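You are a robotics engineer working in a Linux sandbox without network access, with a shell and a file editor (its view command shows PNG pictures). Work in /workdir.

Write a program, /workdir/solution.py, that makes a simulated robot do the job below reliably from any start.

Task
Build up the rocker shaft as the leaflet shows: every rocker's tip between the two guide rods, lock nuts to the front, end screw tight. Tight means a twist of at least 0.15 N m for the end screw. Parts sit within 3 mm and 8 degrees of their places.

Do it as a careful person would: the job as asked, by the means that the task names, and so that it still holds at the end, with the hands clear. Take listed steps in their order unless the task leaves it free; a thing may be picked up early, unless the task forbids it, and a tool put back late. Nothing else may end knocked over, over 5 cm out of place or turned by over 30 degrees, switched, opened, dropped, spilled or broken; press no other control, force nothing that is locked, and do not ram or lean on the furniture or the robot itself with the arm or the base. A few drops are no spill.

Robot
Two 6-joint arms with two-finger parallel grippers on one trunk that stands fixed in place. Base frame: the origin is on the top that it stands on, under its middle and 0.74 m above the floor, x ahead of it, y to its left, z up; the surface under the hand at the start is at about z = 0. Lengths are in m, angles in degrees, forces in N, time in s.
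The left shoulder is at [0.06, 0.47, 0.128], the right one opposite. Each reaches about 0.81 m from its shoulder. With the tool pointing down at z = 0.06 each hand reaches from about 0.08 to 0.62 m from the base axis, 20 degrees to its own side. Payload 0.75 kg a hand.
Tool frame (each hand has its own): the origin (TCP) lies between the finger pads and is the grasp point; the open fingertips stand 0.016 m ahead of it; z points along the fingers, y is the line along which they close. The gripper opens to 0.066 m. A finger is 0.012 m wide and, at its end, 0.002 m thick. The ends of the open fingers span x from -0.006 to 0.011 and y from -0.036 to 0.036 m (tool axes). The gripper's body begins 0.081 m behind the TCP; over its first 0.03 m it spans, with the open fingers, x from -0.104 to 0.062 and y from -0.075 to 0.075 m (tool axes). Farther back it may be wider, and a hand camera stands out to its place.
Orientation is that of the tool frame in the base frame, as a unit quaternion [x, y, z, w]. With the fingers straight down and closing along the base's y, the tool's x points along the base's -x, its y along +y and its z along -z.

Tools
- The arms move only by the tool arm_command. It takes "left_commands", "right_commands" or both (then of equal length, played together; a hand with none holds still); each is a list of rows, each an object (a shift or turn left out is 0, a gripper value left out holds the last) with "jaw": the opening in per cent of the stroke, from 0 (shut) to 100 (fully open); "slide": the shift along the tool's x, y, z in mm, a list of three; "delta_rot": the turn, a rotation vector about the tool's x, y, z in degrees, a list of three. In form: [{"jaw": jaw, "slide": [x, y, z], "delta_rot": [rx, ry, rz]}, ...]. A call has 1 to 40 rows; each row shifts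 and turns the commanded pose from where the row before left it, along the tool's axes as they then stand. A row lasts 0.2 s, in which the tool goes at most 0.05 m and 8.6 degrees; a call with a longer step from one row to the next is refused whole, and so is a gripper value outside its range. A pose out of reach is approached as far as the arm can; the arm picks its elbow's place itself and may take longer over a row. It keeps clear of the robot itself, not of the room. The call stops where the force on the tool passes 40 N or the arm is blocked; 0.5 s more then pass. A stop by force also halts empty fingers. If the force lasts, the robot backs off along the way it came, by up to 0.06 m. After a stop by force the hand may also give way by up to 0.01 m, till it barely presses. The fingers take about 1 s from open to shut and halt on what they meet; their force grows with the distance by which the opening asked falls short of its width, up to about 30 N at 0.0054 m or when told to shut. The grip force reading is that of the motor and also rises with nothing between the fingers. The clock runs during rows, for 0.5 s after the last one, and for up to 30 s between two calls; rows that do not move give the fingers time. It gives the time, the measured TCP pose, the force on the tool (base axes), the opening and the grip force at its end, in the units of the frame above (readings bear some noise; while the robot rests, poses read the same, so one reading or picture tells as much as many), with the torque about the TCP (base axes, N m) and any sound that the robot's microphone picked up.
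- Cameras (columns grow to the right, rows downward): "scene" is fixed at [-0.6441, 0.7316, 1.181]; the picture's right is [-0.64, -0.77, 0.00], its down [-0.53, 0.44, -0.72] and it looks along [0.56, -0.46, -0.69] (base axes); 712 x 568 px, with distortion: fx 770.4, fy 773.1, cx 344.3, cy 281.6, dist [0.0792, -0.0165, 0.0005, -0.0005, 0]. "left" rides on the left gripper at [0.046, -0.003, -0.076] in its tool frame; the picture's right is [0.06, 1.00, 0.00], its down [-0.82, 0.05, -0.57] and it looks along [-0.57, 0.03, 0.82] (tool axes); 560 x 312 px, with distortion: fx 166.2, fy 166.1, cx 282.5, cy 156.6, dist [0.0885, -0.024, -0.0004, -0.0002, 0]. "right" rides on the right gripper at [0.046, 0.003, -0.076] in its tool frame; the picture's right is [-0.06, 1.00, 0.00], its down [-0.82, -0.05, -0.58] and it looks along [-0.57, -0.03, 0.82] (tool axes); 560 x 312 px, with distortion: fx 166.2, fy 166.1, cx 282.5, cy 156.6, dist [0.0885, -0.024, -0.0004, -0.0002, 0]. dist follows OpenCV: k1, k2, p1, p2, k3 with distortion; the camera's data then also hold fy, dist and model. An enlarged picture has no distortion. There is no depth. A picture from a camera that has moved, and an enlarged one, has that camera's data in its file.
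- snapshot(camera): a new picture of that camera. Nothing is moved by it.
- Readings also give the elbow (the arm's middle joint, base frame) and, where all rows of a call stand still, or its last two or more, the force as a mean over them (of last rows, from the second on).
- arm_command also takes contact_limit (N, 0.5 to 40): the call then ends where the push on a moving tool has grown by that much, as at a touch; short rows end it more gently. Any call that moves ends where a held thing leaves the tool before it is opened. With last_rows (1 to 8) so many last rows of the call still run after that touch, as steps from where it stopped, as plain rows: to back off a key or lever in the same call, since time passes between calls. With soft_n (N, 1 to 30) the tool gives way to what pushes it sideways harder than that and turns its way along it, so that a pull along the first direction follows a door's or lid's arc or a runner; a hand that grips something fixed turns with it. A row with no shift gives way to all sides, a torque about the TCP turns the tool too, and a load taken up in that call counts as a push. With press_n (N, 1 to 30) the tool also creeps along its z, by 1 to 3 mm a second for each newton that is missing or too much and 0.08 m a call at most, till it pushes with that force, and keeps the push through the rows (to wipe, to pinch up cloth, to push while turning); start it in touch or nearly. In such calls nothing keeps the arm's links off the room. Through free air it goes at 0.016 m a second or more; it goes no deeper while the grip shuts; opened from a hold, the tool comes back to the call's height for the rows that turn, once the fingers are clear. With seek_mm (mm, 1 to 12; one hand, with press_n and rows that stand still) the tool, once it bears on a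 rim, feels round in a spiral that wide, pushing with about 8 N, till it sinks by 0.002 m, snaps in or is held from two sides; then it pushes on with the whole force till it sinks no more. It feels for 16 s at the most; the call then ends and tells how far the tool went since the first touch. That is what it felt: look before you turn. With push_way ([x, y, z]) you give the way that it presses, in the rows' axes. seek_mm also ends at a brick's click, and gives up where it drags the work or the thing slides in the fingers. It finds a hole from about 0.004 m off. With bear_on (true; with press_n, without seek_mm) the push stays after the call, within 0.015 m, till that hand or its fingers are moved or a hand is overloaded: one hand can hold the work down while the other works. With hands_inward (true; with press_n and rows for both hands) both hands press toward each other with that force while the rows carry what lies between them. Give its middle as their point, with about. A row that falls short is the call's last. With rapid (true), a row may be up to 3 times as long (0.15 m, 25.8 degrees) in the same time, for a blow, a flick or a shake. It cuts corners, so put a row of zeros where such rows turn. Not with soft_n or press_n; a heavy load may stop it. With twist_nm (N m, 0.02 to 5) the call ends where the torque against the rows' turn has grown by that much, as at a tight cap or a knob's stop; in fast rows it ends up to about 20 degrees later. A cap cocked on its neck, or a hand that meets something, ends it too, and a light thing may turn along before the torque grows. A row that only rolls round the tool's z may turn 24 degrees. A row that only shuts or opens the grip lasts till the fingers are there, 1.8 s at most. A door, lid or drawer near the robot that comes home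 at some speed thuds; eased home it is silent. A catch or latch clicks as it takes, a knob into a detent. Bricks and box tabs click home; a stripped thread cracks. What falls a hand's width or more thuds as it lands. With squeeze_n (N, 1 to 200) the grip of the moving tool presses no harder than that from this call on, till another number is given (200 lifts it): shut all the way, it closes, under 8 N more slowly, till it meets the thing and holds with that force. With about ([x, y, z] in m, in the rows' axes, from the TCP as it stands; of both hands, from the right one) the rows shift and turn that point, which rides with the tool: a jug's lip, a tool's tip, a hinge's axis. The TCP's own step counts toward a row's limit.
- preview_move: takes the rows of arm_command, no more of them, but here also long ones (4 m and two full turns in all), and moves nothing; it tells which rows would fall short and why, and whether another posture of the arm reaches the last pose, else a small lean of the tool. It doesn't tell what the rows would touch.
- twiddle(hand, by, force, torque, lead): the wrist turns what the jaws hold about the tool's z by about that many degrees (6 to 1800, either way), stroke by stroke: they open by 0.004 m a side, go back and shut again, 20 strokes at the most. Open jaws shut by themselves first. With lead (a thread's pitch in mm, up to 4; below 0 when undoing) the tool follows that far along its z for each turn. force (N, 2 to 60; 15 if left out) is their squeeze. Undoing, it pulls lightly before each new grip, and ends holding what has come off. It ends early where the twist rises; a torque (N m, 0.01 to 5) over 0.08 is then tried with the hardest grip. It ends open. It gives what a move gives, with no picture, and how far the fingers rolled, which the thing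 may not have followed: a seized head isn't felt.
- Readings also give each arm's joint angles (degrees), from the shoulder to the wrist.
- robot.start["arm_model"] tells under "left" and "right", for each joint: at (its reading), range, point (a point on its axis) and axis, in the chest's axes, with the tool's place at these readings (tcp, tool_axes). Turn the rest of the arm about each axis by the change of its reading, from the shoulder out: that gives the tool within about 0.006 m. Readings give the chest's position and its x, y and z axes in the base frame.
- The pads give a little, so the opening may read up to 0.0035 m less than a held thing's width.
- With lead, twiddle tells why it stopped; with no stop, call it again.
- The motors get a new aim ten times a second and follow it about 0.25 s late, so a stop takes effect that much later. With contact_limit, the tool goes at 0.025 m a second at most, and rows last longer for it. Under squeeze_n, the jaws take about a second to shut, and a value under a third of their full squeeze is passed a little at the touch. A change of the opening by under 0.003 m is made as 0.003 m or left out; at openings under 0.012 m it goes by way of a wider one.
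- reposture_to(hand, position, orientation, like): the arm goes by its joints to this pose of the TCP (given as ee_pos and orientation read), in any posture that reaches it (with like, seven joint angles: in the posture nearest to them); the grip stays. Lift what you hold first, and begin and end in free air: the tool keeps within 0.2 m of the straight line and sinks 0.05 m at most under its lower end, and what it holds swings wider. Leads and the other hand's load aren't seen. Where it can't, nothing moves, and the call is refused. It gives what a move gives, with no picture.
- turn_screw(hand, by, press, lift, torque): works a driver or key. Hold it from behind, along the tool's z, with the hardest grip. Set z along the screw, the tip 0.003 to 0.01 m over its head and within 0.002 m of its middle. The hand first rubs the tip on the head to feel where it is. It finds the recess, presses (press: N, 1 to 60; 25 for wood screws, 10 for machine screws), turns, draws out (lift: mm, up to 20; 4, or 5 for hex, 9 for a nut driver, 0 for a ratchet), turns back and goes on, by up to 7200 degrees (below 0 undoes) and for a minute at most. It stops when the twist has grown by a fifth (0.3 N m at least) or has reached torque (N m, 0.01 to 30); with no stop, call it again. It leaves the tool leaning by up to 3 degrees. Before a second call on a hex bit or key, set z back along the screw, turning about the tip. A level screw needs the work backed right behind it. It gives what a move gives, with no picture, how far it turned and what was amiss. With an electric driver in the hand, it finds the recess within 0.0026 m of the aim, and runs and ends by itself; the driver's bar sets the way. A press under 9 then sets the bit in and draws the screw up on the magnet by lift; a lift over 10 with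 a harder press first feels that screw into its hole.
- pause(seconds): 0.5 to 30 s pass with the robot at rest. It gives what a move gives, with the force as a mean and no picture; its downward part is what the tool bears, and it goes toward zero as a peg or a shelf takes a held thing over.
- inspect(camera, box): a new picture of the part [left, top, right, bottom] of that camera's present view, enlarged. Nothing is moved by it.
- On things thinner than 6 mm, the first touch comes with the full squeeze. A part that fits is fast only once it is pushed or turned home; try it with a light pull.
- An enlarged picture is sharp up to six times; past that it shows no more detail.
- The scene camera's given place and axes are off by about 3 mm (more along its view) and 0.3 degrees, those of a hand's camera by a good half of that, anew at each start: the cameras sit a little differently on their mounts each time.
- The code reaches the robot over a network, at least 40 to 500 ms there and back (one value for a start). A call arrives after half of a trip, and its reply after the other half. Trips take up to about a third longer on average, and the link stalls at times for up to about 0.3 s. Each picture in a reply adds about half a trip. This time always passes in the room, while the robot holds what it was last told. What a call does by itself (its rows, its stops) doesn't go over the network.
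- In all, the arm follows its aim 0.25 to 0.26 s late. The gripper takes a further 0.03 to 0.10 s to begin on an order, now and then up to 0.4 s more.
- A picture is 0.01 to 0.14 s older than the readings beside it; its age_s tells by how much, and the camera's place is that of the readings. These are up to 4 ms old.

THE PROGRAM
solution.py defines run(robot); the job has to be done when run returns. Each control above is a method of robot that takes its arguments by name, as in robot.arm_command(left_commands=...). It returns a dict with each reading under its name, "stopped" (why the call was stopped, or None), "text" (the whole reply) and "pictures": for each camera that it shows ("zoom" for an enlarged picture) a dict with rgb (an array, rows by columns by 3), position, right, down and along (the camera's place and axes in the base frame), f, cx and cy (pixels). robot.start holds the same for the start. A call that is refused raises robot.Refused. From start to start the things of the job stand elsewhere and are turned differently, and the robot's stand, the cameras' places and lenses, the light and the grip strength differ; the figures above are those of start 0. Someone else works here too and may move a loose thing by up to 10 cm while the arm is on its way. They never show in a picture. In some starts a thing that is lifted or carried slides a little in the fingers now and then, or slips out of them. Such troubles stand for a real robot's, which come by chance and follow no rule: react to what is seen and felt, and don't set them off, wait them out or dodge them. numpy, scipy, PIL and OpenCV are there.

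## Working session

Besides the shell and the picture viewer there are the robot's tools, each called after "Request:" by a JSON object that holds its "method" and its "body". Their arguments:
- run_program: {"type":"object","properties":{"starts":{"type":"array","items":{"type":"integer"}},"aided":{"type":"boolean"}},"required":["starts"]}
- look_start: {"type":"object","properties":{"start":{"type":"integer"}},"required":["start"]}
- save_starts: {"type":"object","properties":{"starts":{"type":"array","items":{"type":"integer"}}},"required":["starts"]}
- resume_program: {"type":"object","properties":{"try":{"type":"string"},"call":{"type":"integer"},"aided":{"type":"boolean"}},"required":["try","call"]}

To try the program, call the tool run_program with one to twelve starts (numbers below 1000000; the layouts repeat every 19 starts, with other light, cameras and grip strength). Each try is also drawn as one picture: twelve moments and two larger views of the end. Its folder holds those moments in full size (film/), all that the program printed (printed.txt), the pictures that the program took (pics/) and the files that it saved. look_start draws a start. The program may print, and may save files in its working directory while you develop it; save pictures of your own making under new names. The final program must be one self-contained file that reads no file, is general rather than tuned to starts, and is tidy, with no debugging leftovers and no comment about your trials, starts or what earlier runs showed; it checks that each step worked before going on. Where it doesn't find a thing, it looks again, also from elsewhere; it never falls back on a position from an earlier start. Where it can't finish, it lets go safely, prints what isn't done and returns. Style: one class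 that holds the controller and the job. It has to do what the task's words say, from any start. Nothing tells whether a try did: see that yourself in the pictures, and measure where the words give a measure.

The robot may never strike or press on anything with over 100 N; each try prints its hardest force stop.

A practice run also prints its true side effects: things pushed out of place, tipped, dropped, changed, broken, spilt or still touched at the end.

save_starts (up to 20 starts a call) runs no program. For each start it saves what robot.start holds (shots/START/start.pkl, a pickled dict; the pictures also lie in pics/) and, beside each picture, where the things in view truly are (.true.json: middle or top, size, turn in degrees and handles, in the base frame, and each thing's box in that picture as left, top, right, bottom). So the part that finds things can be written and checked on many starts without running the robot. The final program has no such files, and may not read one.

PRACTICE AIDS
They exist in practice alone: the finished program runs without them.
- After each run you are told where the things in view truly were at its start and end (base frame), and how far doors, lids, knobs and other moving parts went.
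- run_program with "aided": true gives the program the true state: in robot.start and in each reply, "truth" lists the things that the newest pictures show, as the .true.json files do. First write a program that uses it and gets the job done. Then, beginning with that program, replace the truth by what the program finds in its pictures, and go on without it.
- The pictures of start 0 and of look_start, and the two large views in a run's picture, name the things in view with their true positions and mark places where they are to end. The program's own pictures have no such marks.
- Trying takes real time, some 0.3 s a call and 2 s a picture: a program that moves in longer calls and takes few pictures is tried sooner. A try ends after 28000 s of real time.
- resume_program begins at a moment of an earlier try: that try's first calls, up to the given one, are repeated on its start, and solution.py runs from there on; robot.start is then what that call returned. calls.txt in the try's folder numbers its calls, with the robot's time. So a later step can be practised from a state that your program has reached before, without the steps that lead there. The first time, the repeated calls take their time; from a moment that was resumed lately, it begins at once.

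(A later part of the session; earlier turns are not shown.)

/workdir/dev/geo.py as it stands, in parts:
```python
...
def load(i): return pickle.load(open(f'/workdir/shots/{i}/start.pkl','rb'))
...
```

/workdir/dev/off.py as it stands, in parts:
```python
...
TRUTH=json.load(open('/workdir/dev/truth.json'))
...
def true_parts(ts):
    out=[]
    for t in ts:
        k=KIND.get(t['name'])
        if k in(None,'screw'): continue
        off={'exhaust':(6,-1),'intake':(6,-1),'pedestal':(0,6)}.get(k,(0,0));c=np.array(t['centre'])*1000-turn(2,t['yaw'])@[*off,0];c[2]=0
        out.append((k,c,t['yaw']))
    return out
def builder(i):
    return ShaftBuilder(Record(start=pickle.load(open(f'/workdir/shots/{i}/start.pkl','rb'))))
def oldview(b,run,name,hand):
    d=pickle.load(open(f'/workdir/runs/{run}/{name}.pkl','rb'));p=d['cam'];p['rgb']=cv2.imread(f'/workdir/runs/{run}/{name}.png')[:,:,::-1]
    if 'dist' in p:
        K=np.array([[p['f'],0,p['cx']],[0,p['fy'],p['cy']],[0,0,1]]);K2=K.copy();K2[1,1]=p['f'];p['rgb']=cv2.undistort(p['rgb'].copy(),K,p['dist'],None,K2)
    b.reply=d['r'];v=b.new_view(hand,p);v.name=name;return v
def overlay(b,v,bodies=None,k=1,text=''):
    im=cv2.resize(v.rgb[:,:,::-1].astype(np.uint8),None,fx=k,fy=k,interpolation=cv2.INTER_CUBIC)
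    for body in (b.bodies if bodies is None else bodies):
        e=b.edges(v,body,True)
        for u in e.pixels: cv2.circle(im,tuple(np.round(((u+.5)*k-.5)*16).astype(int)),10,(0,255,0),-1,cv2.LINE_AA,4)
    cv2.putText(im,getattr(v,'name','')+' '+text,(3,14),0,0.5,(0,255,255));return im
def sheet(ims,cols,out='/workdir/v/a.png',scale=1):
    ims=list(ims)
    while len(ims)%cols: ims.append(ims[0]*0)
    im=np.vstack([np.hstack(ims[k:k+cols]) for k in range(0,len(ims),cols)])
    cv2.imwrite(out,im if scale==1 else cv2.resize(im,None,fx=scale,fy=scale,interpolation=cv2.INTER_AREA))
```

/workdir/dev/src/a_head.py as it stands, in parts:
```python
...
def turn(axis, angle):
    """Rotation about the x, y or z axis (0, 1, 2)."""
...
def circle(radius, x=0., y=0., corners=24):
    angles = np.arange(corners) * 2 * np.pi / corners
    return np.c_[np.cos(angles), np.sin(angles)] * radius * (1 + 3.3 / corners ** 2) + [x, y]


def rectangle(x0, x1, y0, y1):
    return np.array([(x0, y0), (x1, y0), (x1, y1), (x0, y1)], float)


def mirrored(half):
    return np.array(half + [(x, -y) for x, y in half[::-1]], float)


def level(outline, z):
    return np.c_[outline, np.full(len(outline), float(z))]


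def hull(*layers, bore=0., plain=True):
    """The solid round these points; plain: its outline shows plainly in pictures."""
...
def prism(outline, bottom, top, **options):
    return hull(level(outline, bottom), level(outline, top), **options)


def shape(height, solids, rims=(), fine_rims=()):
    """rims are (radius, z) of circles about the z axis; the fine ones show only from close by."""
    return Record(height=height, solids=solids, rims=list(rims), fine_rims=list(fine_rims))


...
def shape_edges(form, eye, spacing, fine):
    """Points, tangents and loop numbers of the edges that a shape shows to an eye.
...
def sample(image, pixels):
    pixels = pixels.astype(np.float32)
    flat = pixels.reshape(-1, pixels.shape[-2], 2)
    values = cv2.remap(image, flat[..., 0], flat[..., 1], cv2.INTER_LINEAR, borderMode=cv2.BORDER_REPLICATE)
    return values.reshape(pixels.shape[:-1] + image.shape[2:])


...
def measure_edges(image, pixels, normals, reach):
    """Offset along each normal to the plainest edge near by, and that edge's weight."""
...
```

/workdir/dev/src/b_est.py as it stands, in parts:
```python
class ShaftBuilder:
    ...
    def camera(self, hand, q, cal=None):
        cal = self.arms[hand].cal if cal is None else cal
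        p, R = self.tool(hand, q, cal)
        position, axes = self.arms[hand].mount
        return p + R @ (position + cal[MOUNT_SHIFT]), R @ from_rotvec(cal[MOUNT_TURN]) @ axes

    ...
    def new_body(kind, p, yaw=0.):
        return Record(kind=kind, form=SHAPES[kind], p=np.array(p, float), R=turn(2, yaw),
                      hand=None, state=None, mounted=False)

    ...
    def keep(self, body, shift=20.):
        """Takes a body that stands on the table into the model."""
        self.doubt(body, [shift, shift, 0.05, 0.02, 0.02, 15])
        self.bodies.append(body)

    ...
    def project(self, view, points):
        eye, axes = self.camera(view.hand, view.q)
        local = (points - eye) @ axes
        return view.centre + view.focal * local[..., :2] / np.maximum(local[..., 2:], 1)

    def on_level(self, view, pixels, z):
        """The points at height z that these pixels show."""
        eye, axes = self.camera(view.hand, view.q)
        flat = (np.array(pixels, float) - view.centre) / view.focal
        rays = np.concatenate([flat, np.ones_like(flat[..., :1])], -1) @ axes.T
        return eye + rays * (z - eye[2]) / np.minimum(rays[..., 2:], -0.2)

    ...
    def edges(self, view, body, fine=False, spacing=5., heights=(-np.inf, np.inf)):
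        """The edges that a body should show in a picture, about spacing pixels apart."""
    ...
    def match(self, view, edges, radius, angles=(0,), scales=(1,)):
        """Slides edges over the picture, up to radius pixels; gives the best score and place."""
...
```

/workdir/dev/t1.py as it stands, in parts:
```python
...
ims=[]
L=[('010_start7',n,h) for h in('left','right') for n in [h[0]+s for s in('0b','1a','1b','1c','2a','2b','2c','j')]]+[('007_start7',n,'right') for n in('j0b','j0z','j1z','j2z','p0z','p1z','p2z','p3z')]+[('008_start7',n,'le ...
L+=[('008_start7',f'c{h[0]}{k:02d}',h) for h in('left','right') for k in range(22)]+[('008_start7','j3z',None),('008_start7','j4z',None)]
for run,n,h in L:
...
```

```bash
cd /workdir/dev && cat > t3.py <<'E'
from off import *
from scipy.spatial import cKDTree
from scipy.optimize import least_squares
D=dict(px=54,py=68.8,ph=10,bx=44,by=58.8,br=4.7,bh=14,H=257,fi=28.4,fo=37.2,fy=20,ft=238,rx=13.4,ry=36,rr=3,rt=237,sr=9,sc=1.2,hr=4,hc=5,
 bore=9.2,ch=1.5,t0=44.2,t1=5.5,hub=15.2,h0=4,h1=-3,r0=7.5,r1=-33.2,pw=19,pf=27,py0=4,pn=15,sl=13,co=14,ca=14)
def make(D):
    g=Record(**D);H=g.H
    def bored(o,h,*x): return shape(h,[prism(o,.3,h-.3,bore=g.bore),*x],[(g.bore,h-g.ch)],[(g.bore+g.ch,h),(g.bore,g.ch)])
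    R=bored(mirrored([(g.t0,2),(40,g.t1),(g.h0,g.hub),(g.h1,g.hub),(-28.5,g.r0),(g.r1,3)]),16,prism(rectangle(-29,-20,-17,15),3,13,plain=False))
    return dict(exhaust=R,intake=R,pedestal=bored(np.r_[[(g.pw,g.py0),(g.pw,g.pf),(-g.pw,g.pf),(-g.pw,g.py0)],circle(g.pn)[13:24]],20),sleeve=bored(circle(g.sl),20),collar=bored(circle(g.co),10),
     cap=shape(11,[prism(circle(g.ca),.5,10.5,bore=4.3)],[(4.3,10.2)]),
     jig=shape(H,[hull(level(circle(g.sr),38),level(circle(g.sr),H-g.sc),level(circle(g.sr-g.sc),H)),prism(rectangle(-g.px,g.px,-g.py,g.py),0,g.ph),prism(rectangle(-20,28,-20,20),10,38,plain=False),
      hull(level(rectangle(g.fi,g.fo,-g.fy,g.fy),10),level(rectangle(g.fi,g.fo,-g.fy,g.fy),g.ft-7),level(rectangle(g.fo-4.2,g.fo,-g.fy,g.fy),g.ft)),
      *[hull(level(circle(g.rr,x,-g.ry,12),10),level(circle(g.rr,x,-g.ry,12),g.rt),[(x,-g.ry,g.rt+3)]) for x in(-g.rx,g.rx)],
      *[prism(circle(g.br,x,y,12),g.ph,g.bh) for x in(-g.bx,g.bx) for y in(-g.by,g.by)]],[(g.hr,H-1)],[(g.sr-g.sc,H),(g.hc,H)]))
L=[('010_start7',n,h) for h in('left','right') for n in [h[0]+s for s in('0b','1a','1b','1c','2a','2b','2c','j')]]+[('007_start7',n,'right') for n in('j0b','j0z','j1z','j2z','p0z','p1z','p2z','p3z')]+[('008_start7',n,'left') for n in('r0z','r1z')]
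L+=[('008_start7',f'c{h[0]}{k:02d}',h) for h in('left','right') for k in range(0,22,2)]+[('008_start7','j3z','right'),('008_start7','j4z','right')]
for it in range(4):
    SHAPES.update(make(D));b=builder(7)
    for k,c,y in true_parts(TRUTH['7']): b.keep(b.new_body(k,c,y),0.5)
    b.keep(b.new_body('jig',[250,5,0]),2)
    b.arms['left'].cal[:9]=[-1.,-0.17,-0.38,3.06,1.11,1.22,1.1,4.2,-2.3]; b.arms['right'].cal[:9]=[0.36,0.03,-0.14,-0.61,-3.09,1.23,-11.5,0.3,-0.7]
    obs=[];ims=[]
    for run,n,h in L:
        v=oldview(b,run,n,h);m=[];bs=[]
        for body in b.bodies[1:]:
            e=b.edges(v,body)
            if e.share>0.4 or body.kind=='jig':
                bs.append(body)
                if body.kind!='jig': m.append((body,e,b.match(v,e,int(4/e.pixel))[1]))
        b.fit(v,bs,m,reach=12 if n in('j3z','j4z') else 4)
        if n in('l1b','l1a','j0z','j3z','j4z','p0z'): ims.append(overlay(b,v))
        if n[0]=='c': continue
        for body in bs:
            e=b.edges(v,body,True)
            if len(e.points)<8: continue
            o,w=measure_edges(v.smooth,e.pixels,e.normals,2+0.4/e.pixel);eye,ax=b.camera(v.hand,v.q)
            obs.append((body.kind,(eye-body.p)@body.R,body.R.T@ax,v.focal,e.pixels+o[:,None]*e.normals-v.centre,e.normals,np.sqrt(w),e.loops,e.pixel<.24))
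    names=list(D)
    def res(x):
        S=make(dict(zip(names,x)));out=[]
        for k,eye,ax,f,u,nn,w,lo,fine in obs:
            P,T,l=shape_edges(S[k],eye,1.5/f,fine);X=(P-eye)@ax;U=f*X[:,:2]/X[:,2:]
            i=cKDTree(np.c_[U,l*100]).query(np.c_[u,lo*100])[1];X2=(P[i]+.01*T[i]-eye)@ax;t=f*X2[:,:2]/X2[:,2:]-U[i];t/=np.linalg.norm(t,axis=1)[:,None]+1e-12
            d=u-U[i];out.append(w*(d[:,0]*t[:,1]-d[:,1]*t[:,0]))
        return np.r_[np.concatenate(out),(x-x0)*3]
    x0=np.array(list(D.values()),float);r=res(x0);J=np.array([(res(x0+e*.1)-r)/.1 for e in np.eye(len(x0))]).T;J=np.where(np.abs(J)>40,0,J)
    W=1/(1+(r/1.0)**2);x=x0-np.linalg.solve(J.T*W@J,J.T@(W*r))*1.3;D=dict(zip(names,x))
    print(it,np.median(np.abs(r)).round(3),{k:round(float(v),2) for k,v in D.items()},flush=True)
for a in b.arms.values(): print(a.cal[:15])
sheet(ims,3)
E
timeout 570 python3 t3.py
```

```text
Traceback (most recent call last):
  File "/workdir/dev/t3.py", line 25, in <module>
    v=oldview(b,run,n,h);m=[];bs=[]
  File "/workdir/dev/off.py", line 23, in oldview
    b.reply=d['r'];v=b.new_view(hand,p);v.name=name;return v
                     ~~~~~~~~~~^^^^^^^^
  File "sol", line 410, in new_view
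  File "sol", line 379, in age_wobble
TypeError: unsupported operand type(s) for -: 'NoneType' and 'float'
```

```bash
cd /workdir/dev && python3 - <<'E'
s=open('t3.py').read()
s=s.replace("""        v=oldview(b,run,n,h);m=[];bs=[]""","""        if n in('j3z','j4z'):
            d=pickle.load(open(f'/workdir/runs/{run}/{n}.pkl','rb'));h=min(SIDE,key=lambda h:np.linalg.norm(np.array(d['r'][h+'_ee_pos'])-d['cam']['position']))
        v=oldview(b,run,n,h);m=[];bs=[]""")
open('t3.py','w').write(s)
E
timeout 570 python3 t3.py
```

```text
0 0.476 {'px': 53.96, 'py': 68.85, 'ph': 9.97, 'bx': 44.18, 'by': 59.09, 'br': 4.63, 'bh': 14.0, 'H': 257.23, 'fi': 29.1, 'fo': 37.06, 'fy': 19.95, 'ft': 237.76, 'rx': 13.46, 'ry': 35.94, 'rr': 2.94, 'rt': 237.13, 'sr': 9.03, 'sc': 1.52, 'hr': 4.0, 'hc': 4.74, 'bore': 9.17, 'ch': 1.35, 't0': 44.32, 't1': 5.93, 'hub': 15.25, 'h0': 3.89, 'h1': -3.04, 'r0': 7.68, 'r1': -33.24, 'pw': 18.72, 'pf': 26.81, 'py0': 3.82, 'pn': 14.86, 'sl': 12.91, 'co': 13.96, 'ca': 13.98}
1 0.37 {'px': 53.96, 'py': 68.83, 'ph': 10.17, 'bx': 44.28, 'by': 59.27, 'br': 4.6, 'bh': 13.92, 'H': 257.39, 'fi': 29.2, 'fo': 37.11, 'fy': 20.02, 'ft': 237.57, 'rx': 13.49, 'ry': 35.9, 'rr': 2.88, 'rt': 237.29, 'sr': 9.03, 'sc': 1.54, 'hr': 4.0, 'hc': 4.6, 'bore': 9.15, 'ch': 1.36, 't0': 44.44, 't1': 6.17, 'hub': 15.24, 'h0': 3.65, 'h1': -3.08, 'r0': 7.65, 'r1': -33.21, 'pw': 18.58, 'pf': 26.78, 'py0': 3.46, 'pn': 14.79, 'sl': 12.88, 'co': 13.95, 'ca': 13.98}
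2 0.365 {'px': 53.98, 'py': 68.86, 'ph': 10.1, 'bx': 44.31, 'by': 59.36, 'br': 4.57, 'bh': 13.98, 'H': 257.48, 'fi': 29.22, 'fo': 37.15, 'fy': 20.05, 'ft': 237.5, 'rx': 13.51, 'ry': 35.87, 'rr': 2.86, 'rt': 237.41, 'sr': 9.03, 'sc': 1.53, 'hr': 4.0, 'hc': 4.39, 'bore': 9.15, 'ch': 1.36, 't0': 44.54, 't1': 6.24, 'hub': 15.27, 'h0': 3.46, 'h1': -2.97, 'r0': 7.66, 'r1': -33.22, 'pw': 18.49, 'pf': 26.76, 'py0': 3.3, 'pn': 14.72, 'sl': 12.85, 'co': 13.94, 'ca': 13.98}
3 0.344 {'px': 53.99, 'py': 68.86, 'ph': 10.17, 'bx': 44.34, 'by': 59.45, 'br': 4.59, 'bh': 13.76, 'H': 257.47, 'fi': 29.22, 'fo': 37.19, 'fy': 20.04, 'ft': 237.46, 'rx': 13.53, 'ry': 35.85, 'rr': 2.86, 'rt': 237.48, 'sr': 9.03, 'sc': 1.52, 'hr': 4.0, 'hc': 4.05, 'bore': 9.13, 'ch': 1.36, 't0': 44.61, 't1': 6.26, 'hub': 15.28, 'h0': 3.4, 'h1': -2.95, 'r0': 7.65, 'r1': -33.22, 'pw': 18.2, 'pf': 27.02, 'py0': 2.65, 'pn': 14.48, 'sl': 12.84, 'co': 13.91, 'ca': 13.95}
[-0.96 -0.35 -0.21  3.03  1.08  1.28  1.57  3.39 -2.48 -0.2   0.08 -0.    0.12  0.04 -0.05]
[  0.39  -0.21  -0.03  -0.67  -3.05   1.28 -10.94   0.79  -1.68   0.07  -0.12   0.03   0.01  -0.98  -0.52]
```

```bash
cd /workdir/dev && python3 - <<'E'
from off import *
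im=cv2.imread('/workdir/v/a.png')
b=builder(7);b.arms['right'].cal[:15]=[0.39,-0.21,-0.03,-0.67,-3.05,1.28,-10.94,0.79,-1.68,0.07,-0.12,0.03,0.01,-0.98,-0.52]
v=oldview(b,'007_start7','p0z','right')
c=b.on_level(v,(238,192),18.5);print(c, b.camera('right',v.q)[0])
g=np.dstack(np.meshgrid(np.arange(-28,28,.1),np.arange(35.2,-27.2,-.1)));g=np.dstack([g,np.full(g.shape[:2],1.2)])
r=sample(v.rgb,b.project(v,c+g@turn(2,-77).T))[:,:,::-1];r=np.clip((r-40)*2,0,255).astype(np.uint8).copy()
for x in range(-25,26,5): cv2.line(r,(280+x*10,0),(280+x*10,623),(0,255,255) if x==0 else(255,128,0));
for y in range(-25,36,5): cv2.line(r,(0,352-y*10),(559,352-y*10),(0,255,255) if y==0 else(255,128,0));
cv2.imwrite('/workdir/v/a.png',np.hstack([im[:,:1120],r[:624,:560]]))
E
```

```text
[ 257.81 -184.36   18.5 ] [ 262.88 -179.07  151.61]
```

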